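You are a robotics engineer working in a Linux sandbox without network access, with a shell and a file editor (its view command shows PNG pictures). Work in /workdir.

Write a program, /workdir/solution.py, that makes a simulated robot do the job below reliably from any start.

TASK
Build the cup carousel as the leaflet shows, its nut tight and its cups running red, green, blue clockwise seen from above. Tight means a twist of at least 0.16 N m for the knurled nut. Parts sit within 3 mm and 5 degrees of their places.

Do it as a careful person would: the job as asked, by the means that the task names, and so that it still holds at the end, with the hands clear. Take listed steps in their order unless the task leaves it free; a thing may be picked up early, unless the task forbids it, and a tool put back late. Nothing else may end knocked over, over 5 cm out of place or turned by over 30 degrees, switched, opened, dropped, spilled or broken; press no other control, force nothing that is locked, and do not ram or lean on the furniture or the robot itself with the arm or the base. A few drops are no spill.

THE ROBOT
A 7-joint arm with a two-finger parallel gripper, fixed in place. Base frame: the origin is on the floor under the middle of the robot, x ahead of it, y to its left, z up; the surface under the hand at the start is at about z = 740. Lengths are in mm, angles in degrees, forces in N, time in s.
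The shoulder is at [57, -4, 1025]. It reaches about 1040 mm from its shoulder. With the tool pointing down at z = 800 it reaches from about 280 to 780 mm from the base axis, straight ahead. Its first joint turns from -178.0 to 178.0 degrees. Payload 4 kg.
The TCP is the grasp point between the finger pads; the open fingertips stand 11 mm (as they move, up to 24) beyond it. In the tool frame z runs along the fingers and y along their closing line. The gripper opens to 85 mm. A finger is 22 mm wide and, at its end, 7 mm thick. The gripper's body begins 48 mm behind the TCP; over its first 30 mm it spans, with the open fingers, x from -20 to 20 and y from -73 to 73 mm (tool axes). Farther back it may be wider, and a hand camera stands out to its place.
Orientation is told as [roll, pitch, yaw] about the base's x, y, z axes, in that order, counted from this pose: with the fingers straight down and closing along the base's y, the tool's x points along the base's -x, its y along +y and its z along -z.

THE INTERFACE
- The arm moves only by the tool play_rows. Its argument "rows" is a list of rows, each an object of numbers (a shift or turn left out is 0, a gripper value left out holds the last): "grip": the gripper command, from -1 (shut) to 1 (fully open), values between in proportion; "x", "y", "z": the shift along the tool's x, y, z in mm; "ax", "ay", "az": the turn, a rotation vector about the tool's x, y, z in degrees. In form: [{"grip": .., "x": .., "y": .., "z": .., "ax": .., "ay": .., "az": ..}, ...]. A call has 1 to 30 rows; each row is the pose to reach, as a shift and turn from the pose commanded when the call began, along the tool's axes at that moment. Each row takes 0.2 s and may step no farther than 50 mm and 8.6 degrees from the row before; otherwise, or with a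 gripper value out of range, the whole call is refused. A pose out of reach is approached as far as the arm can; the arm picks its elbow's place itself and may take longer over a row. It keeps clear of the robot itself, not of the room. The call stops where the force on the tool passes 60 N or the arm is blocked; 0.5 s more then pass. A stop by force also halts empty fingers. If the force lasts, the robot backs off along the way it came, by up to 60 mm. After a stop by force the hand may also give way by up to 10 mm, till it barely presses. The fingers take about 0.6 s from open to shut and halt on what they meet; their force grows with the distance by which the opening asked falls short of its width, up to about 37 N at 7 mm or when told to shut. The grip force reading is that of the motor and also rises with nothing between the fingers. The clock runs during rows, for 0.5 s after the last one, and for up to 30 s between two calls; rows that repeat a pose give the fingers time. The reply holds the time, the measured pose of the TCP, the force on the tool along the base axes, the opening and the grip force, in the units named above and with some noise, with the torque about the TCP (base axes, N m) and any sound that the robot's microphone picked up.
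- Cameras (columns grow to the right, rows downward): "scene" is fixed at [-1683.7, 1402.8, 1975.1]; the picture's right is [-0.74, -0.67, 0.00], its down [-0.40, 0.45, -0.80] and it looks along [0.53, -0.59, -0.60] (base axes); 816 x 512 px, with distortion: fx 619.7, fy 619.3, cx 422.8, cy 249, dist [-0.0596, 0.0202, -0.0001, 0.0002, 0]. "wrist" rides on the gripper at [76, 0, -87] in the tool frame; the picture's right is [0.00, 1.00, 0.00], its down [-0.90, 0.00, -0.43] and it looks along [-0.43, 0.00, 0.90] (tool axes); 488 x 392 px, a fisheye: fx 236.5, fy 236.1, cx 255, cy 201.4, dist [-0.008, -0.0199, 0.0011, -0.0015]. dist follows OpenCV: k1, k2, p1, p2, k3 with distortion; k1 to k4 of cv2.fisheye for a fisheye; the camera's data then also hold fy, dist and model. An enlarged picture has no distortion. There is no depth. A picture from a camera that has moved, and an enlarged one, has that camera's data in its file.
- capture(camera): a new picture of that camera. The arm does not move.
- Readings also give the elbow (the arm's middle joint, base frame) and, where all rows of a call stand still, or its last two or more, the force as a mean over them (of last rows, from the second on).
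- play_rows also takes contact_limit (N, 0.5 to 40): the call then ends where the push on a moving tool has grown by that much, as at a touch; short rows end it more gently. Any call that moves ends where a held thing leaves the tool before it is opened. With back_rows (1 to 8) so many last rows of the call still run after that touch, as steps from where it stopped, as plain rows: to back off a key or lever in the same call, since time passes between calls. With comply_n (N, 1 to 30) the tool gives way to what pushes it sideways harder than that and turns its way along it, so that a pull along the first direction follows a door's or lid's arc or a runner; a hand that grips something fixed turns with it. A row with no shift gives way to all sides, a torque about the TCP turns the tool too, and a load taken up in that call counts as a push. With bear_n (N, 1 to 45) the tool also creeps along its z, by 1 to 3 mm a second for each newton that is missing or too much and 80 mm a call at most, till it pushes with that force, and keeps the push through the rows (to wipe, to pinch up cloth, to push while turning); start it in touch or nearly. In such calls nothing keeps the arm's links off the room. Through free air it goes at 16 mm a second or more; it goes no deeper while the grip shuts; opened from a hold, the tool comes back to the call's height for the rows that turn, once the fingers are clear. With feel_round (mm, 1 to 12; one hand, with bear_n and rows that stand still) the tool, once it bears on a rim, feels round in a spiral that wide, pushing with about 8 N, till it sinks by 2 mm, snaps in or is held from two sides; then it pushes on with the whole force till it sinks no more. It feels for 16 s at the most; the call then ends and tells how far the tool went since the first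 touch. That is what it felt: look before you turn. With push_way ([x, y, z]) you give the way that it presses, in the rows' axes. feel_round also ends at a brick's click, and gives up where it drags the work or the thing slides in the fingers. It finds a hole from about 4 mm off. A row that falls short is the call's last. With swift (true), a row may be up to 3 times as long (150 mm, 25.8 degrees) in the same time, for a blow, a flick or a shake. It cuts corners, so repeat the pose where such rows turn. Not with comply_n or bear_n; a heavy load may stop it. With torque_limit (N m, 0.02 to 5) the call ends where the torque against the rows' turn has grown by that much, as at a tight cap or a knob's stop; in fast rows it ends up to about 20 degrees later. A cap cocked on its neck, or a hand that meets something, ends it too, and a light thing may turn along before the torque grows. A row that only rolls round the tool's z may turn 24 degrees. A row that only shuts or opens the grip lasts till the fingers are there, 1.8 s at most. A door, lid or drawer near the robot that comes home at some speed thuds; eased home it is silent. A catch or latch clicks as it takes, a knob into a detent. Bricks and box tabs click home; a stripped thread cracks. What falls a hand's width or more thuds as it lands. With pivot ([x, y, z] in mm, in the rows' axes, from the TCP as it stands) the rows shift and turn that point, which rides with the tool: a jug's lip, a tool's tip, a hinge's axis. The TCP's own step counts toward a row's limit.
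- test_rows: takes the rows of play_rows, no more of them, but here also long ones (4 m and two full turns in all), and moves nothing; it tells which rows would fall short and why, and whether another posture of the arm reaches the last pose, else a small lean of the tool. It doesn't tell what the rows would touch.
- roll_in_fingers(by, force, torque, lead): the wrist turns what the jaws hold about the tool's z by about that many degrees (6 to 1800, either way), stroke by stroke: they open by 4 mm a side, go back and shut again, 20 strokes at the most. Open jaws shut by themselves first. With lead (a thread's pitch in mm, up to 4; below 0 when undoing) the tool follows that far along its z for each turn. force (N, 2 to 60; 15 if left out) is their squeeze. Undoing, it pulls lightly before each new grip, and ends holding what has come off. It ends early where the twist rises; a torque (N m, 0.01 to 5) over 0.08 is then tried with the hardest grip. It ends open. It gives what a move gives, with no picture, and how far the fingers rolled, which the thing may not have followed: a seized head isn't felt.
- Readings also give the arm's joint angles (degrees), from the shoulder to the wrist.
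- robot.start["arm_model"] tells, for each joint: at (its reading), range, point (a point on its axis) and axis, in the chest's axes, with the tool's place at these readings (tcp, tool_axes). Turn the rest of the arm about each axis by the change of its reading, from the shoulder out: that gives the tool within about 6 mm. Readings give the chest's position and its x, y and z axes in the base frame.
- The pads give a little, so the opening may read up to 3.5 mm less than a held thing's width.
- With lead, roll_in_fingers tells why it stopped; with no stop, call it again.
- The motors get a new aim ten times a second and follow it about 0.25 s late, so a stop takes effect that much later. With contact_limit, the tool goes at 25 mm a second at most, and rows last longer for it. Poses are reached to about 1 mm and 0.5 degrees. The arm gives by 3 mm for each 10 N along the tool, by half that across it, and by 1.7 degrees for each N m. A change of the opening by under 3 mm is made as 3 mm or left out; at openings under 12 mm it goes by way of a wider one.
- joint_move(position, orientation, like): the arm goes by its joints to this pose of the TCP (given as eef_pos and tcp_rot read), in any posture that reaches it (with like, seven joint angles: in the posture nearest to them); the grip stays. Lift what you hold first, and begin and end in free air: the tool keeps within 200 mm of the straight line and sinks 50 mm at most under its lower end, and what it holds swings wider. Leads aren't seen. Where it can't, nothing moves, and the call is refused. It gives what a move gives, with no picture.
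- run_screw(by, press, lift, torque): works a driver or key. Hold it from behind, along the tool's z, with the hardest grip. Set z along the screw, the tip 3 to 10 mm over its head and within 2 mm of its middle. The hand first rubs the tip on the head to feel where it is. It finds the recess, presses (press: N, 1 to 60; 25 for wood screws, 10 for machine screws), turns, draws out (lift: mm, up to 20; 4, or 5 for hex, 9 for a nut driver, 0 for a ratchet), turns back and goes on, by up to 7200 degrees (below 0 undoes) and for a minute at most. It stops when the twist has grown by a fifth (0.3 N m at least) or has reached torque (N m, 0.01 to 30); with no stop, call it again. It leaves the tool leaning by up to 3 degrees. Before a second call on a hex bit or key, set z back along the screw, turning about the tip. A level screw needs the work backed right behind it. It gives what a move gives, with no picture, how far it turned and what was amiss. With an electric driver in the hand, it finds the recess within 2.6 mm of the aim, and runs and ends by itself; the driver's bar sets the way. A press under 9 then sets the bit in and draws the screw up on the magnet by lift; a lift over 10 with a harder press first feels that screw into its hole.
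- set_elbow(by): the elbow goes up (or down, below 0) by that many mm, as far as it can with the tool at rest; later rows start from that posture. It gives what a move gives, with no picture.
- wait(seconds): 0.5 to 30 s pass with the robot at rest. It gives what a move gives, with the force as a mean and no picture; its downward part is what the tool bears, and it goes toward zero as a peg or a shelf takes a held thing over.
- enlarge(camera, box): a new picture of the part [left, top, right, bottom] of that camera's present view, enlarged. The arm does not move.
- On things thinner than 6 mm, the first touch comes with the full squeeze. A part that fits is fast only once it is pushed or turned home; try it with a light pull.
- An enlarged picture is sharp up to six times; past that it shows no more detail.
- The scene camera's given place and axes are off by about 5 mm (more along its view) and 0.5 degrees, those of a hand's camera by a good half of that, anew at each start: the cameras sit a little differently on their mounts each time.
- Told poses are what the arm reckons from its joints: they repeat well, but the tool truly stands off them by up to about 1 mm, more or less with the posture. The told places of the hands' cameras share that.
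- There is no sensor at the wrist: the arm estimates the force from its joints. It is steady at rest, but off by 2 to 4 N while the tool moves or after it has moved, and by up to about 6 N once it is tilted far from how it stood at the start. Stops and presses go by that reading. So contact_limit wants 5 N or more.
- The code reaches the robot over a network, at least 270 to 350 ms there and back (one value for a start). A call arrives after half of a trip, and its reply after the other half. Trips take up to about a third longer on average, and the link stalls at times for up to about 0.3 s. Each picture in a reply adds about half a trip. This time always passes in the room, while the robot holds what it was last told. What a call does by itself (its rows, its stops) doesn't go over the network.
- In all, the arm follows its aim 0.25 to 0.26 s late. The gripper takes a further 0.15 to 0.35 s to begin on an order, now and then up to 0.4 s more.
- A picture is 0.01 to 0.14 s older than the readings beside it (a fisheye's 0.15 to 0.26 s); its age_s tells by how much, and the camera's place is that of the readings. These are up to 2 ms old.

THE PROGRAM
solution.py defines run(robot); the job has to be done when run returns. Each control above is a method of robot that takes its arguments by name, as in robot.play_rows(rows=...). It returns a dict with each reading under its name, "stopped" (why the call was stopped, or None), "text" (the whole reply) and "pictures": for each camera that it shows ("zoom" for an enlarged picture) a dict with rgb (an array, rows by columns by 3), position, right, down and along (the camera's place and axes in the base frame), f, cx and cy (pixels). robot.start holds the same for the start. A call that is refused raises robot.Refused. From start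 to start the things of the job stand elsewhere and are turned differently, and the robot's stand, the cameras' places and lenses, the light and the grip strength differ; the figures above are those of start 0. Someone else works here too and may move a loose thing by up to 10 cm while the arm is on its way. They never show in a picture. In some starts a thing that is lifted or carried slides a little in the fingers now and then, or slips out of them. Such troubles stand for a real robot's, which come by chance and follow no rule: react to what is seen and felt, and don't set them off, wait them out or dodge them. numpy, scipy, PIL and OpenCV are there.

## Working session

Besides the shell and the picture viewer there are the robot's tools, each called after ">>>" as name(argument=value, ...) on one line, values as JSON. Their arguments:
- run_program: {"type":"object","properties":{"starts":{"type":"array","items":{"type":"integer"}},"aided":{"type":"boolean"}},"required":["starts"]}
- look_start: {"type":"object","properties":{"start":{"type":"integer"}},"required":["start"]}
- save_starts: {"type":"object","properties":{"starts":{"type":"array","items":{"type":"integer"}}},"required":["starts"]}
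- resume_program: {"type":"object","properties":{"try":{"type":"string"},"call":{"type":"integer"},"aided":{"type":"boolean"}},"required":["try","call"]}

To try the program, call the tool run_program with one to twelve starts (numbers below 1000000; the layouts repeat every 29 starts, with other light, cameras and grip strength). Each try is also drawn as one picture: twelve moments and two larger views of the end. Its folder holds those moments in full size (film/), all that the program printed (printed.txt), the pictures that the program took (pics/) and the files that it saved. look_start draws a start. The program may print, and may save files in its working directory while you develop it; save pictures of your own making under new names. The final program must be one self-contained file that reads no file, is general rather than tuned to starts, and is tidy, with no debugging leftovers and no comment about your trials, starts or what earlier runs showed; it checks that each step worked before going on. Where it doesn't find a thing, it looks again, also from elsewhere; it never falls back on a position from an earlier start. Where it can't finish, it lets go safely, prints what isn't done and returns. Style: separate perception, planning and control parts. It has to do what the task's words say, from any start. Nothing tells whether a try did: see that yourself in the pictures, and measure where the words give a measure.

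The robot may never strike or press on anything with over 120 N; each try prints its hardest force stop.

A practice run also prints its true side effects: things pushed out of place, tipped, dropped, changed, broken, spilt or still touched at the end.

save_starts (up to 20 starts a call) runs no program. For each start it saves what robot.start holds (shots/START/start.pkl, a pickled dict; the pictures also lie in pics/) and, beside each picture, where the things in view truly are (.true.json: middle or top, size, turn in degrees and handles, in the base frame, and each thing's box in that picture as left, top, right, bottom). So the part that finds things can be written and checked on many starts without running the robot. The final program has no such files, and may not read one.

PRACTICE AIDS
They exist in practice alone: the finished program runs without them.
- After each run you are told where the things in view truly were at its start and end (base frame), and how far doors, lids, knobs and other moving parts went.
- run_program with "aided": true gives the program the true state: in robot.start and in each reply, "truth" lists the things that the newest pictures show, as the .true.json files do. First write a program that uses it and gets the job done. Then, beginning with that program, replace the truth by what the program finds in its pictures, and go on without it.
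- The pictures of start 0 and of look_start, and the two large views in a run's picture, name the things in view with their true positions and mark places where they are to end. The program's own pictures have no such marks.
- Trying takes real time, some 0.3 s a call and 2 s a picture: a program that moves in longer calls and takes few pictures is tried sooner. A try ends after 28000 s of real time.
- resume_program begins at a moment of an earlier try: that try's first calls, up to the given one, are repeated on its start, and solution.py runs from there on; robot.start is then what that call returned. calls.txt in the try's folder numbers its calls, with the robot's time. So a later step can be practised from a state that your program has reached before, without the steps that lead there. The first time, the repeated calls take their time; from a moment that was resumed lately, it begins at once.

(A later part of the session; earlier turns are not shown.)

```bash
cd /workdir; cat src/5_job.py
```

```text
# ======================================================================================
# The job
# ======================================================================================

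LOOSE_PARTS = (CAGE, REST, TURNTABLE, NUT) + CUPS
# Azimuths, distance from the shoulder and tilt of the overviews that make up a sweep.
SWEEPS = (((65, 35, 5, -25), 390, 30), ((-50, -20, 10, 40, 70, 100), 430, 12),
          ((90, 60, 30, 0, -30, -60), 470, 38))
# Turn of the hand, height and sideways shift of the views that calibrate the camera.
CALIBRATION_VIEWS = ((-60, 230, -70), (-120, 135, 0), (0, 140, -60), (120, 135, 0), (60, 230, 70), (0, 140, 60))
NUT_TORQUE = 0.3
# A nut that comes tight after less turning than this has not reached its seat.
NUT_LEAST_TURN = 360 * (STUD_TOP - SEAT[NUT] - 3.5) / THREAD_PITCH
MOST_STEPS, MOST_REPEATS = 70, 8


class Scout:
    """Takes the camera to where it is needed and keeps track of where things are."""

    def __init__(self, robot, arm):
        self.robot, self.arm, self.reach = robot, arm, arm.reach
        self.camera = WristCamera(robot.start["pictures"]["wrist"], arm.pose)
        self.table = self.mirror = None
        self.loose = {}         # part -> pose, for what is not yet fixed on the carousel
        self.lost = None        # a loose part that has to be looked for
        self.spare_balls = []   # feet of the balls on the rest
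        self.board = []         # the rest's exact shape, as solids
        self.slips = []         # spots of the table over which a ball has slipped out, the latest first
        self.base = None        # the base's foot
        self.top, self.top_pose = BASE, None    # the uppermost disc on the spindle
        self.contents = []      # what sits in each of its holes or pockets

    # ---- pictures ----

    def picture(self, points):
        box = self.camera.box_around(self.arm.pose, points)
        return View(self.robot.enlarge(camera="wrist", box=box)["pictures"]["zoom"], self.camera, self.arm.gap)

    def look(self, foot, radius, height=0.0):
        rim = foot + radius * level(np.arange(0.0, 360, 20))
        return self.picture(np.vstack([rim, rim + height * UP]))

    def hover(self, target, distance, offset=0):
        self.arm.travel(plan_look(self.reach, target, distance, offset))
        self.arm.set_gap(FULLY_OPEN)

    def sweep(self, azimuths, distance, tilt):
        views = []
        for azimuth in azimuths:
            self.arm.travel(overview(self.reach, azimuth, distance, tilt))
            window = [(-56, -19, 100), (56, -19, 100), (0, -101, 100), (0, 23, 100)]
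            views.append(self.picture((self.arm.pose @ self.camera.on_tool).apply(window)))
        return views

    def circle(self, spot):
        """Views of a spot on the table from three sides."""
        views = []
        for offset in (-80, 0, 80):
            self.hover(spot, 200, offset)
            views.append(self.look(spot, 170))
        return views

    def look_into(self, cup, pose):
        middle = pose.apply(cup.height / 2 * UP)
        self.arm.travel(plan_look_into(self.reach, middle, pose.axis))
        return self.look(middle, cup.height)

    # ---- getting ready ----

    def survey(self):
        """Finds the base, the bare table round it and all loose parts."""
        views = []
        for sweep in SWEEPS:
            views += self.sweep(*sweep)
            self.base = best_place(views, BASE)
            if self.base is None:
                continue
            self.camera.white = table_colour(min(views, key=lambda view: apart(view.middle, self.base)), self.base)
            self.table = TableMap(views, self.base)
            self.table.add(self.base, BASE.radius + 20)
            for part in LOOSE_PARTS:
                self.note(part, best_place(views, part, self.table))
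            if len(self.loose) == len(LOOSE_PARTS):
                return
        missing = [part.name for part in LOOSE_PARTS if part not in self.loose]
        raise Trouble("not found: " + (BASE.name if self.base is None else ", ".join(missing)))

    def calibrate(self):
        """Learns how the camera sits on the hand by looking at the base from several sides."""
        views, feet = [], []
        for offset, distance, aside in CALIBRATION_VIEWS:
            self.hover(self.base + aside * level(self.reach.azimuth(self.base) + offset + 90), distance, offset)
            view = self.look(self.base, BASE.radius + 25, 20)
            pose = locate(view, BASE, feet[-1] if feet else self.base, 20, (RACE,), SHIFTING)
            if pose is not None:
                views.append(view)
                feet.append(pose.p)
        if len(views) < len(CALIBRATION_VIEWS) - 1:
            raise Trouble("the base was not where it had been seen")
        correction, base, misfit = calibrate(views, feet)
        if misfit > 0.8:
            raise Trouble("the views of the base disagree")
        self.camera.correction, self.base = correction, base

    # ---- loose parts ----

    def note(self, part, foot):
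        if foot is not None:
            self.loose[part] = Pose([*foot[:2], TABLE_Z])
            self.table.add(foot, part.radius + 12)

    def refresh(self, view):
        """Follows the loose parts in this view that have been moved."""
        for part, pose in self.loose.items():
            if on_table(pose) and view.sees(pose.p + part.radius * level(np.arange(0.0, 360, 45))).all():
                near = best_place([view], part, None, pose.p, part.radius + 20 if part is REST else 15)
                self.note(part, best_place([view], part, self.table, pose.p, 170) if near is None else near)

    def search_upright(self, part, last):
        """Where an upright part is that was at `last`: nearby, or else anywhere on the table."""
        self.hover(last, 240)
        foot = best_place([self.look(last, 220)], part, self.table, last, 200)
        for sweep in SWEEPS:
            if foot is None:
                foot = best_place(self.sweep(*sweep), part, self.table, last, 500)
        return foot

    def find(self, part):
        """The pose of a part that has been moved or has fallen."""
        last = self.loose[part]
        for index, spot in enumerate(plan_search(self.reach, last.p, self.table)):
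            views = self.circle(spot)
            self.refresh(views[1])
            for view, cup in product(views, CUPS if part is NUT else ()):
                view.cover(cup, self.loose[cup])     # a cup's dark inside looks like the nut
            pose = locate_fallen(views, part, spot)
            if pose is not None and part in CUPS:
                return with_mouth_found([self.look_into(part, pose)] if 60 < pose.lean < 120 else views, part, pose)
            if pose is not None:
                # The nut's two faces look alike, so it is taken to face as it last did.
                return turned_over(part, pose) if part is NUT and pose.axis @ last.axis < 0 else pose
            foot = self.search_upright(part, spot) if index == 0 else None
            if foot is not None:
                return Pose(foot)
        raise GiveUp("the %s cannot be found" % part.name)

    def find_spare_balls(self):
        """Looks where the rest is and which balls still lie on it."""
        for _ in range(3):
            last = self.loose[REST].p
            self.hover(last, 150)
            self.refresh(self.look(last, 160))
            view = self.look(last, 90, 30)
            rest = best_place([view], REST, None, last, 100)
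            if rest is not None and apart(rest, last) < 25:
                break
            self.note(REST, self.search_upright(REST, last))
        rest = self.loose[REST].p
        self.spare_balls = locate_balls(view, rest + BALL_ON_REST * UP, 65)
        cells = level_grid(rest + REST.far_edge * UP, REST.radius, 5).reshape(-1, 3)
        self.board = [(x, y, 2.5, z) for x, y, z in cells[shows_wood(view, cells)]]
        if self.mirror is None and self.spare_balls:
            self.mirror = BallMirror(view, self.spare_balls)

    def find_stray_ball(self, everywhere):
        """The foot of a ball that lies neither in the cage nor in the rest, or None."""
        if self.mirror is None:
            return None
        known = self.spare_balls + list(self.sockets)
        spots = self.slips + [self.loose[REST].p, self.base]
        spots += list(plan_search(self.reach, spots[0], self.table)[1:] if everywhere else [])
        supports = ((self.seat(CAGE) + CAGE.far_edge * UP, CAGE.radius),
                    (self.base + BASE.far_edge * UP, BASE.radius),
                    (self.loose[REST].p + REST.far_edge * UP, REST.radius))
        for spot in spots:
            views = self.circle(spot)
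            for middle, half in ((spot, 200),) + supports:
                foot = self.mirror.locate(views, middle, half, 0.55, known)
                if foot is not None:
                    return foot
        return None

    def look_again(self, part, place):
        """The pose of a part on the table or of a ball in the rest as seen from close by, or None."""
        if part is BALL and abs(place.p[2] - TABLE_Z - BALL_ON_REST) < 0.5:
            return next(map(Pose, locate_balls(self.look(place.p, 24, 20), place.p, 6)), None)
        if part is not BALL and on_table(place):
            return locate(self.look(place.p, part.radius + 14, part.height), part, place.p, 6)
        return place

    # ---- the carousel ----

    def seat(self, part, place=None):
        """Where the part's foot belongs: on the spindle's axis, or at the given place."""
        return np.r_[(self.base if place is None else place)[:2], TABLE_Z + SEAT[part]]

    @property
    def sockets(self):
        if not self.top.sockets:
            return np.zeros((0, 3))
        return self.top_pose.apply([(ring.x, ring.y, 0) for ring in self.top.sockets])

    def is_on_stud(self, part):
        """Nothing but the stud can bear an upright nut at its height."""
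        pose = self.loose[part]
        return part is NUT and pose.lean < 8 and -4 < pose.p[2] - self.seat(NUT)[2] < STUD_TOP - SEAT[NUT] + 3

    def misplaced(self):
        """A part that has been let go, but is neither on the table nor where it belongs."""
        return next((part for part, pose in self.loose.items()
                     if not (on_table(pose) or part in self.contents or self.is_on_stud(part))), None)

    def inspect(self):
        """Looks how far the carousel has got."""
        self.hover(self.seat(self.top), 150)
        view = self.look(self.base, TURNTABLE.radius + 18, SEAT[self.top] + 30)
        following = CAGE if self.top is BASE else TURNTABLE
        seated = following in self.loose and locate_seated(view, following, self.seat(following), 4)
        if seated:
            self.top, self.top_pose, self.contents = following, seated, []
            del self.loose[following]
        pose = locate(view, self.top, self.seat(self.top), 15)
        if pose is not None and self.top.sockets:
            pose = locate_sockets(view, self.top, pose)
        if pose is None:
            self.lost = self.misplaced()
            self.find_carousel()
            raise Trouble("the carousel was not where it had been seen")
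        self.base, self.top_pose = self.seat(BASE, pose.p), pose
        if self.top is CAGE:
            self.contents = [BALL if holds_ball(view, hole) else None for hole in self.sockets]
        elif self.top is TURNTABLE:
            self.contents = [self.cup_in(view, pocket) for pocket in self.sockets]
        self.lost = self.misplaced()

    def cup_in(self, view, pocket):
        for cup in CUPS:
            pose = locate_seated(view, cup, self.seat(cup, pocket))
            if pose is not None:
                self.loose[cup] = pose
                return cup
        return None

    def find_carousel(self):
        part = TURNTABLE if self.top is TURNTABLE else BASE
        foot = self.search_upright(part, self.seat(part))
        if foot is not None:
            self.follow_carousel(foot)

    def follow_carousel(self, foot):
        """Notes that the carousel, with all that is on it, now stands there."""
        shift = self.seat(BASE, foot) - self.base
        self.base = self.base + shift
        self.table.add(self.base, BASE.radius + 20)
        self.top_pose = self.top_pose and self.top_pose.shifted(shift)
        self.loose = {part: pose if on_table(pose) else pose.shifted(shift) for part, pose in self.loose.items()}

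    @property
    def clutter(self):
        """The loose parts on the table, as solids."""
        return [solid for part, pose in self.loose.items() if on_table(pose) for solid in solids_of(part, pose)]

    def obstacles(self, but):
        """Everything else that stands on the table, as solids; for a ball, the rest in detail."""
        stack = [BASE, CAGE, TURNTABLE]
        fixed = stack[:stack.index(self.top) + 1] + ([] if NUT in self.loose else [NUT])
        things = [(part, Pose(self.seat(part))) for part in fixed] + list(self.loose.items())
        things = [(part, pose) for part, pose in things if part is not (REST if but is BALL else but)]
        things += [(BALL, Pose(self.seat(BALL, hole))) for hole, part in zip(self.sockets, self.contents)
                   if part is BALL]
        things += [(BALL, Pose(foot)) for foot in self.spare_balls if but is BALL]
        solids = [solid for part, pose in things for solid in solids_of(part, pose)]
        return solids + self.board if but is BALL else solids


class Handler:
    """Picks parts up, carries them and sets them down."""

    def __init__(self, arm, scout):
        self.arm, self.scout, self.reach = arm, scout, arm.reach
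        self.part = self.held = None    # what is held, and its pose in the tool frame
        self.origin = None              # where it was taken from

    @property
    def load(self):
        return self.arm.pose @ self.held

    @property
    def tilt(self):
        """The lean of the fingers at which the held part is upright."""
        return float(np.degrees(np.arctan2(self.held.axis[0], -self.held.axis[2])))

    def pick(self, part, goal, tilts=TILTS):
        """Takes a part from the table with a grip that suits the goal."""
        arm, scout = self.arm, self.scout
        for _ in range(3):
            last = scout.loose[part]
            _, heading, tilt = plan_grip(self.reach, part, last, scout.obstacles(part), goal, tilts)
            grip = grip_on(part, last, heading, tilt)
            arm.travel(self.reach.within(grip.shifted(-LOOK_BACK * grip.axis + 25 * np.sin(np.radians(tilt)) * UP)))
            arm.set_gap(FULLY_OPEN)
            scout.refresh(scout.look(last.p, 160))
            if apart(scout.loose[part].p, last.p) > 15:
                continue
            place = locate(scout.look(last.p, part.radius + 22, part.height), part, scout.loose[part].p)
            if place is None:
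                break
            _, heading = easiest_heading(self.reach, part, place, tilt, scout.obstacles(part))
< truncated lines 311-324 >
..., place)
        if place is None:
            return False
        grip = grip_on(part, place.shifted(aside), heading, tilt)
        arm.move([grip.shifted(back)], 40)
        self.reach_down(part, grip, 7)
        arm.grasp(part.grip_width, 5 if part in CUPS else part.grip_width)
        held = arm.pose.inverse() @ place
        self.part, self.held, self.origin = part, held.shifted([0, -held.p[1], 0]), place.p
        return True

    def reach_down(self, part, pose, touch):
        if self.arm.lower(pose, touch, 22) > 2.5:
            self.scout.lost = part if part in self.scout.loose else None
            raise Trouble("the fingers met something on the way down to the %s" % part.name)

    def upright_at(self, foot, heading=None):
        """The tool pose for setting the held part down at `foot`; by default, the easiest."""
        if heading is None:
            _, heading = easiest_heading(self.reach, self.part, Pose(foot), self.tilt, self.scout.obstacles(self.part))
        return tool_for(self.held, foot, hand_rotation(heading, self.tilt))

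    def way_to(self, foot, height, heading=None):
        """The path that brings the held part, upright, to this height above `foot`."""
        end = self.upright_at(foot, heading).shifted(height * UP)
        obstacles = self.scout.obstacles(self.part)
        return plan_carry(self.reach, self.arm.aim, end, self.part, self.held, obstacles, self.scout.table)

    def carry(self, path):
        self.arm.move(path[:1], 40)
        if path[1:]:
            self.arm.move(path[1:], 40 if self.part is BALL else 70)

    def bring_over(self, foot, height, heading=None):
        """Carries the part to above the carousel, with a look at the grip before the climb and after it."""
        path, gripped = self.way_to(foot, height, heading), self.held
        climb = climb_start(path, gripped)
        self.carry(path[:climb])
        self.check_grip()
        if np.linalg.norm(self.held.p - gripped.p) > 0.4 * (self.part.height - self.part.grip_low):
            raise Trouble("the %s has slid in the fingers" % self.part.name)
        self.arm.move(path[climb:], 70)
        self.check_grip()

    def measure_grip(self):
        """Looks how the part sits in the fingers; tells whether that could be seen."""
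        view = self.scout.look(self.load.p, self.part.radius + 13, self.part.height)
        held = locate_held(view, self.part, self.held)
        self.held = held or self.held
        return held is not None

    def check_grip(self):
        if not self.measure_grip() or self.load.lean > 8:
            raise Trouble("the %s does not sit in the fingers as it should" % self.part.name)

    def check_target(self, foot):
        """Measures afresh, with the hand in place, where this spot on the carousel is."""
        scout = self.scout
        view = scout.look(scout.seat(scout.top), scout.top.radius + 10, 10)
        view.cover(self.part, view.tool @ self.held)
        pose = confirm_sockets(view, scout.top, scout.top_pose)
        if pose is None:
            raise Trouble("the carousel is not where it was")
        return (pose @ scout.top_pose.inverse()).apply(foot)

    def holding_at(self, foot):
        return tool_for(self.held, foot, self.arm.aim.R)

    def set_onto(self, foot, entry, touch, speed, **options):
        """Lowers the part from `entry` above `foot` until it bears; tells how far above it stays."""
        self.arm.settle(self.holding_at(foot + entry * UP))
        return self.arm.lower(self.holding_at(foot - 3 * UP), touch, speed, **options) - 3

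    def release(self, extra=12):
        """Opens the fingers, notes where the part is left, and backs away."""
        part, self.part = self.part, None
        if part in self.scout.loose:
            self.scout.loose[part] = self.load
        self.arm.set_gap(part.grip_width + extra)
        self.arm.move([self.arm.aim.shifted(-20 * self.arm.aim.axis + 25 * UP)], 50)

    def park(self):
        """Stands the held part on a free spot of the table; a ball goes back where it lay.

        If the grip does not allow that, the part is laid on its side, where a second grip will.
        """
        arm, scout, part, load = self.arm, self.scout, self.part, self.load
        upright = -30 < self.tilt < 68
        obstacles = scout.obstacles(part)
        spot = self.origin if part is BALL else plan_parking(self.reach, part, load.p, obstacles, scout.table)
        end = self.upright_at(spot) if upright else plan_lying(self.reach, part, self.held, self.tilt, spot, obstacles)
        if load.lean > 6:
            height = TABLE_Z + 135 + part.radius * np.sin(np.radians(load.lean))
            path = plan_swing(self.reach, arm.aim, end.shifted(16 * UP), height)
            arm.move(path[:1], 30)
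            arm.move(path[1:], 60)
        else:
            self.carry(self.way_to(spot, 16))
        arm.lower(end.shifted(-3 * UP), 6)
        self.release()
        if part in scout.loose and upright:
            scout.note(part, spot)
        scout.lost = None if upright else part

    def after_slip(self):
        """Leaves the place where a part has slipped out, so that it can be looked for."""
        self.scout.lost = self.part if self.part in self.scout.loose else None
        if self.part is BALL:
            self.scout.slips.insert(0, np.r_[self.load.p[:2], TABLE_Z])
        self.arm.follow([self.arm.aim.shifted(15 * UP)], 30)
        self.release(0)

    def let_go(self):
        """Ends with empty hands: what is held is lowered until it rests on something."""
        if self.arm.load_width is not None:
            self.arm.lower(self.arm.pose.shifted(-excess(self.load.p[2], TABLE_Z - 3) * UP), 6)
            self.release()
        self.arm.rise(200)


class Builder:
    """The steps of the leaflet; a look at the carousel after each one tells which comes next."""

    def __init__(self, robot):
        self.arm = Arm(robot)
        self.reach, self.scout = self.arm.reach, Scout(robot, self.arm)
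        self.hand = Handler(self.arm, self.scout)
        self.ready = self.nut_tight = False
        self.nut_turned = 0.0   # since it was put on the stud

    def draw_closer(self, shift):
        """Slides the carousel over the table by its spindle or the hub on it."""
        arm, scout = self.arm, self.scout
        place = Pose(scout.seat(scout.top))
        _, heading, tilt = plan_grip(self.reach, scout.top, place, scout.obstacles(scout.top))
        if not self.hand.take(scout.top, place, heading, tilt):
            raise Trouble("the carousel is no longer there")
        arm.follow([arm.aim.shifted(shift)], 15)
        scout.follow_carousel(self.hand.load.p)
        self.hand.release(20)

    def mount_disc(self, part):
        """Slides the cage or the turntable down the spindle."""
        hand, seat = self.hand, self.scout.seat(part)
        hand.pick(part, seat)
        hand.bring_over(seat, STUD_TOP - SEAT[part] + 16)
        # A disc that is well on the spindle slides the last few mm by itself.
        if hand.set_onto(seat, STUD_TOP - SEAT[part] + 3, 14, 15, comply_n=2) > 10:
            raise Trouble("the %s stuck above its seat" % part.name)
        hand.release()
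        self.arm.aim = self.arm.pose    # giving way has shifted the commanded pose

    def take_ball(self, holes):
        """Takes a ball that has strayed, or else one from the rest; tells which hole it is for."""
        scout = self.scout
        scout.find_spare_balls()
        spare = scout.spare_balls
        foot = scout.find_stray_ball(everywhere=not spare) if len(spare) < len(holes) else None
        if foot is None and not spare:
            raise GiveUp("a ball cannot be found")
        if foot is None:
            foot = spare.pop(int(apart(spare, scout.base).argmin()))
        obstacles = scout.obstacles(BALL)
        hole, aside = max(holes, key=lambda hole: apart(hole, foot)), room_for_fingers(foot, obstacles)
        _, heading, tilt = plan_grip(self.reach, BALL, Pose(foot + aside), obstacles, hole)
        if not self.hand.take(BALL, Pose(foot), heading, tilt, aside):
            raise Trouble("the ball is no longer there")
        return hole

    def mount_ball(self):
        scout, hand = self.scout, self.hand
        hole = self.take_ball([scout.seat(BALL, hole) for hole, part in zip(scout.sockets, scout.contents)
                               if part is None])
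        hand.carry(hand.way_to(hole, 16))
        hole = hand.check_target(hole)
        self.arm.move([hand.holding_at(hole + 11 * UP)], 40)
        self.arm.lower(hand.holding_at(hole + 3 * UP), 6)
        hand.release(8)

    def put_nut_on_stud(self, heading):
        scout, hand = self.scout, self.hand
        stud = scout.base + STUD_TOP * UP
        if plan_grip(self.reach, NUT, scout.loose[NUT], scout.obstacles(NUT), None, (0,))[0] > 60:
            hand.pick(NUT, None)
            hand.park()
        hand.pick(NUT, stud, (0,))
        hand.bring_over(stud, 14, heading)
        above = hand.set_onto(hand.check_target(stud) - 2 * UP, 5, 6, 6)
        if above > 2.7:
            raise Trouble("the nut stuck above the stud")
        if above < -1.7:
            hand.park()
            scout.loose[NUT], scout.lost = turned_over(NUT, scout.loose[NUT]), NUT
            raise Trouble("the nut finds no thread this way up")

    def mount_nut(self):
        """Starts the nut on its thread and rolls it down until it is tight."""
        arm, scout, hand = self.arm, self.scout, self.hand
        heading = self.reach.azimuth(scout.base) + 120
        if not scout.is_on_stud(NUT):
            self.nut_turned = 0.0
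            self.put_nut_on_stud(heading)
        else:
            hand.take(NUT, Pose([*scout.base[:2], scout.loose[NUT].p[2]]), heading, 0)
        arm.turn_pressing(240, 5)
        for _ in range(6):
            turned, tight = arm.screw(NUT_TORQUE)
            self.nut_turned += turned
            if tight or hand.load.p[2] < scout.seat(NUT)[2] - 2:
                break
        jammed = tight and self.nut_turned < NUT_LEAST_TURN
        if jammed and any(arm.unscrew() for _ in range(4)):
            arm.load_width = NUT.grip_width
            raise Trouble("the nut jammed on its thread")
        hand.release()
        if jammed or not tight:
            scout.lost = NUT
            raise Trouble("the nut did not come tight on its seat")
        self.nut_tight = True
        del scout.loose[NUT]

    def mount_cup(self, cup, index):
        hand = self.hand
        pocket = self.scout.seat(cup, self.scout.sockets[index])
        hand.pick(cup, pocket)
        hand.bring_over(pocket, 24)
        if hand.set_onto(hand.check_target(pocket), 8, 6, 8) > 2.5:
            hand.check_grip()   # it also bears early if it has slid down in the fingers
            if hand.load.p[2] > pocket[2] + 2.5:
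                raise Trouble("the %s stuck above its pocket" % cup.name)
        hand.release()

    def retrieve(self, part):
        """Finds a part and, unless it stands there already, stands it on the table."""
        scout = self.scout
        pose = scout.loose[part] = scout.find(part)
        if on_table(pose) or scout.is_on_stud(part):
            scout.note(part, pose.p if on_table(pose) else None)
            scout.lost = None
            return
        cost, heading, tilt = plan_grip(self.reach, part, pose, scout.obstacles(part), None, TILTS + ODD_TILTS)
        if cost > 200:
            raise Trouble("the %s lies where the fingers cannot get at it" % part.name)
        self.hand.take(part, pose, heading, tilt)
        self.hand.park()

    def next_step(self):
        """The first step that the carousel still lacks, as a function, or None."""
        scout = self.scout
        if scout.lost is not None:
            return lambda: self.retrieve(scout.lost)
        if scout.top is CAGE:
            return self.mount_ball if None in scout.contents else lambda: self.mount_disc(TURNTABLE)
        if not self.nut_tight:
            shift = plan_drag(self.reach, scout.base, scout.clutter, scout.table)
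            if shift is not None:
                return lambda: self.draw_closer(shift)
            return self.mount_nut if scout.top is TURNTABLE else lambda: self.mount_disc(CAGE)
        for cup, index in zip(CUPS, plan_pockets(self.reach, scout.sockets, scout.contents)):
            if cup in scout.contents and scout.contents[index] is not cup:
                return lambda: self.retrieve(cup)
            if cup not in scout.contents:
                return lambda: self.mount_cup(cup, index)
        return None

    def recover(self, trouble):
        """Frees the hand after a step went wrong."""
        arm, hand = self.arm, self.hand
        arm.aim = arm.pose
        if hand.part is not None and arm.load_width is None:
            hand.after_slip()
        elif hand.part is not None:
            if hand.part is not BALL:
                hand.measure_grip()
            hand.park()
        arm.rise()
        if isinstance(trouble, Blocked):
            arm.untangle(self.reach.azimuth(arm.pose.p))

    def advance(self):
        """Does the next step; tells whether there was none left."""
        if not self.ready:
            self.scout.survey()
            self.scout.calibrate()
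            self.scout.find_spare_balls()
            self.ready = True
        if self.scout.lost is None:
            self.scout.inspect()
        step = self.next_step()
        if step is not None:
            step()
        return step is None

    def build(self):
        trouble, repeats = None, Counter()
        for _ in range(MOST_STEPS):
            try:
                if trouble is not None:
                    self.recover(trouble)
                    trouble = None
                if self.advance():
                    return
            except Trouble as error:
                trouble = error
                repeats[str(error)] += 1
                if repeats[str(error)] > MOST_REPEATS:
                    raise GiveUp(str(error))
                print("Trying again: %s." % error)
        raise GiveUp("too many attempts failed")

    def undone(self):
        top, contents = self.scout.top, self.scout.contents
        done = {"ball cage": top is not BASE, "balls": top is TURNTABLE or contents.count(BALL) == 6,
                "turntable": top is TURNTABLE, "nut": self.nut_tight, **{cup.name: cup in contents for cup in CUPS}}
        return [name for name in done if not done[name]]


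def run(robot):
    builder = Builder(robot)
    try:
        builder.build()
        print("The carousel is built.")
    except Exception as reason:     # whatever went wrong, the hand has to let go safely
        print("Stopped: %s. Not done: %s." % (reason, ", ".join(builder.undone()) or "the last check"))
    try:
        builder.hand.let_go()
    except Trouble as reason:
        print("The hand could not be taken clear: %s." % reason)
```

```bash
cd /workdir; cat src/2_perception.py
```

```text
# ======================================================================================
# Perception
# ======================================================================================

CUE_CONTRAST = {"dark": 0.22, "light": 0.08, "yellow": 0.10, "red": 0.12, "green": 0.08,
                "blue": 0.10, "grey": 0.04}


def camera_pose(picture):
    u, _, vt = np.linalg.svd(np.c_[picture["right"], picture["down"], picture["along"]])
    return Pose(picture["position"], u @ vt)


class WristCamera:
    """The lens, the camera's told place on the hand, and what has been learnt about it."""

    def __init__(self, picture, tool):
        self.lens = picture
        self.on_tool = tool.inverse() @ camera_pose(picture)
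        self.correction = np.zeros(6)
        self.white = np.ones(3, np.float32)

    def box_around(self, tool, points):
        """The box in the fisheye picture that holds these points."""
        q = (tool @ self.on_tool).inverse().apply(points)
        off_axis = np.hypot(q[:, 0], q[:, 1]) + 1e-9
        angle = np.minimum(np.arctan2(off_axis, q[:, 2]), np.radians(50))
        angle = angle * (1 + sum(k * angle ** (2 * i + 2) for i, k in enumerate(self.lens["dist"])))
        pixels = q[:, :2] * (self.lens["f"] * angle / off_axis)[:, None]
        pixels += self.lens["cx"], self.lens["cy"]
        size = np.array(self.lens["rgb"].shape[1::-1])
        low = np.clip(pixels.min(0) - 2, 0, size - 40)
        high = np.clip(pixels.max(0) + 2, low + 40, size)
        trim = np.maximum(high - low - 1.15 * self.lens["f"], 0) / 2
        low, high = low + trim, high - trim
        return [int(v) for v in (*low, *high)]


class View:
    """An enlarged (and so undistorted) wrist picture with its geometry."""

    def __init__(self, picture, camera, gap):
        self.picture, self.camera, self.gap = picture, camera, gap
        self.rgb = cv2.GaussianBlur(picture["rgb"].astype(np.float32), (0, 0), max(0.6, picture["f"] / 1000))
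        self.told = camera_pose(picture)
        self.tool = self.told @ camera.on_tool.inverse()
        self.covers, self.smooth_regions = [], None
        self.correct(camera.correction)
        slope = np.linalg.norm(self.rgb[1:-1, 2:] - self.rgb[1:-1, :-2], axis=2) / 2
        self.grain = max(0.3, float(np.median(slope)))

    def correct(self, correction):
        self.eye = self.told @ Pose(correction[:3], turn(correction[3:]))
        return self

    def project(self, points):
        q = (points - self.eye.p) @ self.eye.R
        middle = self.picture["cx"], self.picture["cy"]
        return q[..., :2] * (self.picture["f"] / np.maximum(q[..., 2:], 1.0)) + middle

    @property
    def middle(self):
        """The point on the table in the middle of the picture."""
        offset = np.array(self.rgb.shape[1::-1]) / 2 - [self.picture["cx"], self.picture["cy"]]
        ray = self.eye.R @ np.r_[offset, self.picture["f"]]
        return self.eye.p + ray * (TABLE_Z - self.eye.p[2]) / ray[2]

    def mm_per_pixel(self, points):
        return (points - self.eye.p) @ self.eye.axis / self.picture["f"]

    def read(self, image, pixels):
        flat = pixels.reshape(-1, 2).astype(np.float32)
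        flat = np.pad(flat, ((0, 1024 - len(flat) % 1024), (0, 0))).reshape(-1, 1024, 2)
        values = cv2.remap(image, flat, None, cv2.INTER_LINEAR, borderMode=cv2.BORDER_REPLICATE)
        values = values.reshape(-1, *image.shape[2:])[:pixels.size // 2]
        return values.reshape(*pixels.shape[:-1], *image.shape[2:])

    def sample(self, image, points):
        return self.read(image, self.project(points))

    def cover(self, part, pose):
        """Notes a part that hides what lies behind it, as a stack of discs."""
        self.covers += [(pose.shifted(height * pose.axis), part.radius + 2)
                        for height in np.arange(0, part.far_edge + 1, 8)]

    def sees(self, points):
        """Which points are in the picture and hidden by neither the hand nor a cover."""
        pixels = self.project(points)
        seen = ((pixels > 2) & (pixels < np.array(self.rgb.shape[1::-1]) - 3)).all(-1)
        into_tool = self.tool.inverse()
        eye = into_tool.apply(self.eye.p)
        ray = into_tool.apply(points) - eye
        for x in (13.0, -13.0):
            share = (x - eye[0]) / np.minimum(ray[..., 0], -1e-6)
            y, z = eye[1] + share * ray[..., 1], eye[2] + share * ray[..., 2]
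            seen &= ~((share < 1) & in_hand_outline(np.abs(y), z, self.gap))
        for pose, radius in self.covers:
            ray = points - self.eye.p
            share = (pose.p - self.eye.p) @ pose.axis / (ray @ pose.axis)
            crossing = self.eye.p + share[..., None] * ray
            seen &= (share > 1) | (np.linalg.norm(crossing - pose.p, axis=-1) > radius)
        return seen

    def cue(self, name):
        """A picture in which things of this look are bright and the table is not."""
        r, g, b = np.moveaxis(self.rgb / self.camera.white, -1, 0)
        total = r + g + b + 30
        cues = {"light": lambda: np.log(total), "dark": lambda: -np.log(total),
                "red": lambda: (r - g - 2 * np.abs(g - b)) / total,
                "green": lambda: (g - np.maximum(r, b)) / total,
                "blue": lambda: (b - np.maximum(r, g)) / total,
                "yellow": lambda: (np.minimum(r, g) - b) / total,
                "wood": lambda: np.minimum(r - g, g - b) / total,
                "grey": lambda: (np.minimum(np.minimum(r, g), b) - np.maximum(np.maximum(r, g), b)) / total}
        return cues[name]().astype(np.float32)


def level_grid(middle, half, step):
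    ticks = np.arange(-half, half + step / 2, step)
    x, y = np.meshgrid(ticks, ticks)
    return np.stack([x, y, np.zeros_like(x)], -1) + middle


def outline_scores(view, cue, part, feet, margin):
    """For an upright part at each of these places: how much of its outline shows, 0 to 1."""
    out = level(np.arange(0.0, 360, 10))
    rim = feet[:, None] + part.radius * out
    faces_camera = ((view.eye.p - rim) * out).sum(-1) > 0
    rim[..., 2] += np.where(faces_camera, part.near_edge, part.far_edge)
    step = view.sample(cue, rim - margin * out) - view.sample(cue, rim + margin * out)
    seen = view.sees(rim + margin * out)
    votes = np.clip(step / CUE_CONTRAST[part.cue], -0.5, 1) * seen
    return votes.sum(1) / np.maximum(seen.sum(1), 0.6 * len(out))


def has_colour_of(view, part, foot):
    """Tells parts of like outline apart by the colour of their top."""
    points = foot + 0.87 * part.radius * level(np.arange(0.0, 360, 15)) + part.far_edge * UP
    if part.cue in ("dark", "light", "grey"):
        return np.median(view.sample(view.cue("grey"), points)) > -0.11
    return np.median(view.sample(view.cue(part.cue), points)) > CUE_CONTRAST[part.cue] * 1.2


def search(view, part, middle, half, least=None):
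    """Places near `middle`, at its height, where the part may stand: [(score, foot)], best first."""
    cue, step = view.cue(part.cue), np.clip(part.radius / 12, 2.0, 4.5)
    least = least or (0.75 if part.cue in ("dark", "light", "grey") else 0.5)
    feet = level_grid(middle, half, step).reshape(-1, 3)
    feet = feet[view.sees(feet + part.far_edge * UP + 0.6 * part.radius * view.tool.R[:, 0])]
    out = level(np.arange(0.0, 360, 60))
    tops = feet + part.far_edge * UP
    inner = view.sample(cue, tops[:, None] + 0.87 * part.radius * out)
    outer = view.sample(cue, tops[:, None] + (1.15 * part.radius + 4) * out)
    feet = feet[(inner - outer > 0.4 * CUE_CONTRAST[part.cue]).sum(1) >= 3]
    found = []
    scores = outline_scores(view, cue, part, feet, step) if len(feet) else np.zeros(0)
    while len(feet) and scores.max() > least - 0.1 and len(found) < 12:
        best = feet[scores.argmax()]
        near = level_grid(best, 1.5 * step, step / 4).reshape(-1, 3)
        margin = max(1.2, part.radius / 35, 1.3 * view.mm_per_pixel(best))
        fine = outline_scores(view, cue, part, near, margin) + outline_scores(view, cue, part, near, step)
        foot = near[fine > fine.max() - 0.03].mean(0)
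        if fine.max() / 2 > least and has_colour_of(view, part, foot):
            found.append((fine.max() / 2, foot))
        keep = apart(feet, best) > part.radius
        feet, scores = feet[keep], scores[keep]
    return sorted(found, key=lambda item: -item[0])


def shows_wood(view, points):
    return ((view.sample(view.cue("wood"), points) > 0.05) & (view.sample(view.cue("yellow"), points) < 0.2)
            & view.sees(points))


def search_rest(view, part, middle, half):
    """Places where a wooden board of the ball rest's size lies: [(score, foot)]."""
    grid = level_grid(middle + part.far_edge * UP, half, 2.0)
    wood = cv2.morphologyEx(shows_wood(view, grid).astype(np.uint8), cv2.MORPH_OPEN, np.ones((3, 3)))
    found = []
    for contour in cv2.findContours(wood, cv2.RETR_EXTERNAL, cv2.CHAIN_APPROX_SIMPLE)[0]:
        (u, v), sides, _ = cv2.minAreaRect(contour)
        short, long = 2 * min(sides), 2 * max(sides)
        if 75 < short < 108 and 115 < long < 152:
            fill = 4 * cv2.contourArea(cv2.convexHull(contour)) / (short * long)
            if fill > 0.85:
                score = fill - abs(long - 130) / 200
                found.append((score, grid[0, 0] + [2 * u, 2 * v, -part.far_edge]))
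    return sorted(found, key=lambda item: -item[0])


def ring_points(rings):
    """Points on the rings and the rings' directions there."""
    points, tangents = [], []
    for ring in rings:
        angles = np.linspace(0, 360, int(np.clip(2.5 * ring.radius, 36, 120)), endpoint=False)
        points.append(ring.radius * level(angles) + [ring.x, ring.y, ring.z])
        tangents.append(level(angles + 90))
    return np.vstack(points), np.vstack(tangents)


class EdgeMatch:
    """The picture's edges that lie within `width` of a model's rings."""

    def __init__(self, view, rings, pose, width):
        points, tangents = ring_points(rings)
        seen = view.sees(pose.apply(points))
        self.view, self.points = view, points[seen]
        world = pose.apply(self.points)
        pixels = view.project(world)
        along = view.project(world + 0.1 * tangents[seen] @ pose.R.T) - pixels
        self.normals = along[:, ::-1] * [1, -1] / np.linalg.norm(along, axis=1)[:, None]
        self.scale = view.mm_per_pixel(world)
        self.pixels, self.strong = pixels, np.zeros(len(pixels), bool)
        if len(pixels):
            self.pixels, self.strong = self._nearest_edges(pixels, width / np.median(self.scale))

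    def _nearest_edges(self, pixels, width):
        reach = max(width, 2.0)
        offsets = np.arange(-np.ceil(reach) - 2, np.ceil(reach) + 2.1, 0.5)
        profile = self.view.read(self.view.rgb, pixels[:, None] + offsets[:, None] * self.normals[:, None])
        slope = 2 * np.linalg.norm(gaussian_filter1d(profile, 1.2, axis=1, order=1, mode="nearest"), axis=2)
        before, here, after = slope[:, :-2], slope[:, 1:-1], slope[:, 2:]
        offsets = offsets[1:-1]
        peak = (here > before) & (here >= after) & (np.abs(offsets) <= reach)
        merit = peak * np.sqrt(here) * np.exp(-0.8 * (offsets / reach) ** 2)
        at = np.arange(len(pixels)), merit.argmax(1)
        bend = np.minimum(before[at] - 2 * here[at] + after[at], -1e-6)
        shift = offsets[at[1]] + 0.25 * np.clip((before[at] - after[at]) / bend, -1, 1)
        return pixels + shift[:, None] * self.normals, peak[at] & (here[at] > 2.2 * self.view.grain)

    def misfit(self, pose):
        """Distance of each strong edge from the model at this pose, in mm."""
        miss = ((self.view.project(pose.apply(self.points)) - self.pixels) * self.normals).sum(1)
        return (miss * self.scale)[self.strong]

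    def borne_out(self, pose):
        """How many of the model's visible points have an edge of the picture on them."""
        return int((np.abs(self.misfit(pose)) < np.maximum(0.35, 0.8 * self.scale[self.strong])).sum())


SLIDING = np.array([1, 1, 0, 0, 0, 0], bool)
SHIFTING = np.array([1, 1, 1, 0, 0, 0], bool)
SLIDING_TURNING = np.array([1, 1, 0, 0, 0, 1], bool)
FLOATING = np.array([1, 1, 1, 1, 1, 0], bool)


def fit(views, rings, guess, freedom=SLIDING, widths=(2.0, 1.2, 0.7), anchors=1):
    """Moves the model until its rings lie on the pictures' edges: (pose, share of them that do).

    Each anchor is a weak pull toward the guess, for the directions that the edges leave open.
    """
    change = np.zeros(6)

    def residuals(free, matches):
        change[freedom] = free
        pose = guess.nudged(change)
        return np.concatenate([match.misfit(pose) for match in matches] + [0.04 * free] * anchors)

    for width in widths:
        matches = [EdgeMatch(view, rings, guess.nudged(change), width) for view in views]
        if sum(match.strong.sum() for match in matches) < 8:
            return guess, 0.0
        change[freedom] = least_squares(residuals, change[freedom], args=(matches,), loss="cauchy",
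                                        f_scale=0.2 * width, max_nfev=15).x
        if np.linalg.norm(change[:3]) > 20:
            return guess, 0.0
    pose = guess.nudged(change)
    visible = sum(len(match.points) for match in matches)
    return pose, sum(match.borne_out(pose) for match in matches) / max(visible, 25)


def best_fit(views, rings, guesses, freedom, least, widths=(2.0, 1.2, 0.7)):
    """The best pose that a fit reaches from any of these guesses, or None if all are poor."""
    best = None
    for guess in guesses:
        pose, quality = fit(views, rings, guess, freedom, widths)
        if quality > least:
            best, least = pose, quality
        if quality > 0.85:
            break
    return best


def socket_turn(view, part, pose):
    """The pose turned about its axis so that the model's sockets lie on those in the picture."""
    points, tangents = ring_points(part.sockets)
    across = 1.2 * np.cross(tangents, UP)
    options = [pose @ Pose(np.zeros(3), turn(angle * UP))
               for angle in np.arange(0, 360 / len(part.sockets), 1.0)]

    def contrast(option):
        step = (view.sample(view.rgb, option.apply(points + across))
                - view.sample(view.rgb, option.apply(points - across)))
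        seen = view.sees(option.apply(points))
        return (np.sqrt(np.linalg.norm(step, axis=1)) * seen).sum() / max(seen.sum(), 20)

    return max(options, key=contrast)


def calibrate(views, feet):
    """The camera's mounting error that makes all these views of the base agree, and its foot."""
    state = np.r_[views[0].camera.correction, np.mean(feet, 0)[:2]]
    matches = [EdgeMatch(view, (RACE,), Pose(foot), 1.5) for view, foot in zip(views, feet)]

    def residuals(state):
        pose = Pose([*state[6:], TABLE_Z])
        for view in views:
            view.correct(state[:6])
        mounting = np.tile(state[:6] * [0.02, 0.02, 0.02, 0.25, 0.25, 0.25], 100)
        return np.concatenate([match.misfit(pose) for match in matches] + [mounting])

    state = least_squares(residuals, state, loss="soft_l1").x
    result = least_squares(residuals, state, loss="cauchy", f_scale=0.3)
    return result.x[:6], np.r_[result.x[6:], TABLE_Z], float(np.percentile(np.abs(result.fun[:-600]), 85))


def table_colour(view, base_foot):
    points = base_foot + np.vstack([r * level(np.arange(0.0, 360, 4)) for r in (95, 105, 115)])
    colour = np.median(view.sample(view.rgb, points[view.sees(points)]), axis=0)
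    return colour / colour.mean()


class TableMap:
    """Where the table has been seen: the smooth region that reaches up to the base."""
    STEP, HALF = 3.0, 750.0

    def __init__(self, views, base_foot):
        self.grid = level_grid(base_foot, self.HALF, self.STEP)
        self.known = np.abs(apart(self.grid, base_foot) - 100) < 12
        for _ in range(3):
            self.known = np.any([self.seen_in(view) for view in views], axis=0)

    def seen_in(self, view):
        """The cells in which this view shows bare table."""
        if view.smooth_regions is None:
            image = np.log(cv2.GaussianBlur(view.sample(view.rgb, self.grid), (0, 0), 0.7) + 10)
            slope = np.hypot(*np.gradient(image, axis=(0, 1))).max(-1)
            smooth = ((slope < 0.022) & view.sees(self.grid)).astype(np.uint8)
            smooth = cv2.morphologyEx(smooth, cv2.MORPH_OPEN, np.ones((4, 4)))
            view.smooth_regions = cv2.connectedComponents(smooth, connectivity=4)[1]
        labels = view.smooth_regions
        sizes = np.bincount(labels.ravel())
        overlap = np.bincount(labels[self.known], minlength=len(sizes))
        overlap[0] = 0
        is_table = (overlap > 150) & ((overlap == overlap.max()) | (overlap > 0.7 * sizes))
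        return is_table[labels]

    def add(self, foot, radius):
        self.known |= apart(self.grid, foot) < radius

    def covers(self, points, mask=None):
        cells = np.rint((points[..., :2] - self.grid[0, 0, :2]) / self.STEP).astype(int)
        cells = np.clip(cells, 0, len(self.grid) - 1)
        return (self.known if mask is None else mask)[cells[..., 1], cells[..., 0]]

    def surrounds(self, view, foot, radius):
        """Whether the view shows table round this place; there is none round a printed picture."""
        out, bare = level(np.arange(0.0, 360, 10)), self.seen_in(view)
        hits = [self.covers(foot + (radius + extra) * out, bare) for extra in (12, 22, 32)]
        return np.any(hits, axis=0).mean() > 0.35


def best_place(views, part, table=None, middle=None, half=450):
    """Where the part stands on the table according to these views, or None."""
    finder = search_rest if part is REST else search
    found = [(score, foot) for view in views
             for score, foot in finder(view, part, view.middle if middle is None else middle, half)
             if table is None or table.surrounds(view, foot, part.radius)]
    if not found:
        return None

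    def support(item):
        return item[0] + 0.1 * sum(apart(item[1], other) < 10 for _, other in found)

    return max(found, key=support)[1]


def mouth_evidence(views, pose):
    """Above 0 if a cup at this pose shows a hollow at its top, below 0 if it is closed there."""
    out, top = level(np.arange(0.0, 360, 10)), CUPS[0].far_edge * UP
    rim, inside = pose.apply(top + 18.3 * out), pose.apply(top + 14.5 * out)
    steps = [(view.sample(view.cue("light"), rim) - view.sample(view.cue("light"), inside))[view.sees(rim)]
             for view in views if unit(view.eye.p - pose.apply(top)) @ pose.axis > 0.2]
    return max((np.percentile(step, 70) - 0.25 for step in steps if len(step) > 12), default=0.0)


def with_mouth_found(views, cup, pose):
    """The cup's pose or its reverse, whichever has the mouth where the views show it."""
    return max(pose, turned_over(cup, pose), key=lambda option: mouth_evidence(views, option))


def locate(view, part, foot, half=12.0, rings=None, freedom=SLIDING):
    """The exact pose of an upright part that stands about at `foot`, or None."""
    shifts = [np.zeros(3), *(2 * level(np.arange(0.0, 360, 90)))]
    guesses = [Pose(rough + shift) for _, rough in search(view, part, foot, half, 0.4)[:2] for shift in shifts]
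    pose = best_fit([view], rings or part.rings, guesses, freedom, 0.35 if part is TURNTABLE else 0.45)
    return None if pose and part in CUPS and mouth_evidence([view], pose) < 0 else pose


def locate_balls(view, middle, half):
    """The feet of the balls that lie on wood or brass, at the height of `middle`."""
    return [foot for _, foot in search(view, BALL_GLEAM, middle, half)]


def locate_seated(view, part, foot, slack=2.5):
    """The pose of a part that sits level with its foot there, or None."""
    pose = locate(view, part, foot, 8)
    if pose is None or apart(pose.p, foot) > slack:
        return None
    free, _ = fit([view], part.rings, pose, FLOATING if part.radius > 50 else SHIFTING)
    return pose if free.lean < 3 and abs(free.p[2] - foot[2]) < 3 else None


def locate_sockets(view, part, pose):
    """The disc's pose with the model's holes or pockets on those in the picture, or None."""
    guess = socket_turn(view, part, pose)
    return best_fit([view], part.rings[:1] + part.sockets, [guess], SLIDING_TURNING, 0.3, (3.0, 1.5, 0.7))


def confirm_sockets(view, part, pose):
    """The disc's known pose, touched up from a view that hides most of it; None if it has moved."""
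    pose, quality = fit([view], part.rings[:1] + part.sockets, pose, SLIDING_TURNING, anchors=600)
    return pose if quality > (0.42 if part is CAGE else 0.34) else None


def holds_ball(view, hole):
    """A ball shows sharp reflections and mirrors the brass; an empty hole shows smooth steel."""
    top, sight = hole + CAGE.far_edge * UP, view.eye.p - hole
    patch = level_grid(top + 2.5 * np.r_[sight[:2] / sight[2], 0], 7, 0.5)
    light = view.sample(view.cue("light"), patch)
    sparkle = np.abs(light - cv2.GaussianBlur(light, (0, 0), 3))[apart(patch, patch.mean((0, 1))) < 7].mean()
    near_side = top + 8.7 * level(bearing(sight) + np.arange(-60.0, 61, 10))
    brass = np.median(view.sample(view.cue("yellow"), near_side))
    return (sparkle - 0.068) / 0.04 + (brass - 0.04) / 0.1 > 0


def locate_held(view, part, held):
    """The pose in the tool frame of a part that was gripped at `held` and may have slid, or None.

    A faint match is trusted only if it is where the part was gripped and nothing else fits better.
    """
    tips, sags = tip_reach(part.grip_width) * UP, (0, 3, 6, 10, 14, 18)
    as_gripped, sagged = [(0, 0, 0)], product([0], [0], sags)
    swung = product(range(-70, 71, 10), (-10, 0, 10), sags)
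    for slides, least in ((sagged, 0.65), (swung, 0.65), (as_gripped, 0.4)):
        guesses = [(view.tool @ Pose(tips + [drift, 0, 0], turn([0, swing, 0])) @ held.shifted(-tips))
                   .shifted(-sag * UP) for swing, drift, sag in slides]
        pose = best_fit([view], part.rings, guesses, FLOATING, least, (3.0, 1.5, 0.8, 0.5))
        if pose is not None:
            return view.tool.inverse() @ pose
    return None


def silhouette_scores(view, cue, part, middles, axes, margin):
    """For a part with its body's middle and its axis as given: how much of its outline shows."""
    radius, height = part.solids[0]
    sight = view.eye.p - middles
    across = unit(np.cross(axes, sight))[:, None]
    toward = np.cross(across, axes[:, None])
    angles = np.r_[np.arange(0.0, 360, 20), 87, 90, 93, 267, 270, 273]
    cosine, sine = level(angles)[:, :1], level(angles)[:, 1:2]
    ends = -np.sign((axes * sight).sum(1))[:, None, None] * np.clip(12 * cosine, -1, 1) * height / 2
    points = middles[:, None] + radius * (cosine * toward + sine * across) + ends * axes[:, None]
    pixels = view.project(points)
    out = unit(pixels - view.project(middles)[:, None]) * (margin / view.mm_per_pixel(middles))[:, None, None]
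    step = view.read(cue, pixels - out) - view.read(cue, pixels + out)
    seen = view.sees(points)
    votes = np.clip(step / CUE_CONTRAST[part.cue], -0.5, 1) * seen
    return votes.sum(1) / np.maximum(seen.sum(1), 0.6 * len(angles))


def locate_fallen(views, part, spot, half=160.0):
    """The pose of a part that lies in any attitude near `spot`, or None.

    Random poses are bred toward those whose outline shows in all views; the edges then decide.
    """
    random, cues = np.random.default_rng(0), [view.cue(part.cue) for view in views]
    radius, height = part.solids[0]
    middles = spot + random.uniform([-half, -half, height / 2], [half, half, 75], (30000, 3))
    axes = unit(random.normal(size=middles.shape) + (3 if radius > 50 else 0.5) * UP)
    for margin in np.geomspace(max(10, radius / 5), 1.5, 8):
        scores = np.mean([silhouette_scores(view, cue, part, middles, axes, margin)
                          for view, cue in zip(views, cues)], axis=0)
        order = np.argsort(-scores)
        _, firsts = np.unique(np.rint(middles[order] / (margin + 2)), axis=0, return_index=True)
        best = order[np.sort(firsts)[:60]]
        fittest = [(middles[i], axes[i] * np.sign(axes[i, 2])) for i in best[:8] if scores[i] > 0.45]
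        spread = margin * random.uniform(0, 0.8, (80 * len(best), 1))
        middles = np.tile(middles[best], (80, 1)) + spread * random.normal(size=(len(spread), 3))
        axes = unit(np.tile(axes[best], (80, 1)) + 1.5 * spread / radius * random.normal(size=middles.shape))
    fittest += [(middle, -axis) for middle, axis in fittest if axis[2] < 0.4]
    guesses = [Pose(middle - height / 2 * axis, turn_onto(UP, axis)) for middle, axis in fittest]
    return best_fit(views, part.rings, guesses, FLOATING, 0.35, (4.0, 2.0, 1.2, 0.7))


class BallMirror:
    """Every ball mirrors the same room, so the balls on the rest show what a stray one looks like."""

    def __init__(self, view, feet):
        rise = np.linspace(-0.3, 1, 140)[:, None]
        self.directions = np.sqrt(1 - rise ** 2) * level(137.5 * np.arange(len(rise))) + rise * UP
        nearness = np.exp((self.directions @ self.directions.T - 1) / 0.2)
        self.detail = np.eye(len(rise)) - nearness / nearness.sum(0)
        self.room = self.mirrored(view, np.array(feet)).mean(0)

    def mirrored(self, view, feet):
        centres = feet[:, None] + BALL.radius * UP
        normals = unit(self.directions + unit(view.eye.p - centres))
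        return view.sample(view.cue("light"), centres + BALL.radius * normals) @ self.detail

    def likeness(self, views, feet):
        total, count = np.zeros(len(feet)), np.zeros(len(feet))
        for view in views:
            seen = view.sees(feet + 1.5 * BALL.radius * UP)
            image = self.mirrored(view, feet[seen])
            total[seen] += 2 * (image @ self.room) / ((image * image).sum(1) + self.room @ self.room)
            count += seen
        return total / np.maximum(count, min(2, len(views)))

    def locate(self, views, middle, half, least, known=()):
        """The foot of the likeliest ball at the height of `middle`, other than the known ones, or None."""
        feet = level_grid(middle, half, 1.5).reshape(-1, 3)
        for other in known:
            feet = feet[apart(feet, other) > 1.4 * BALL.radius]
        feet = level_grid(feet[self.likeness(views, feet).argmax()], 1.5, 0.3).reshape(-1, 3)
        scores = self.likeness(views, feet)
        return feet[scores.argmax()] if scores.max() > least else None
```

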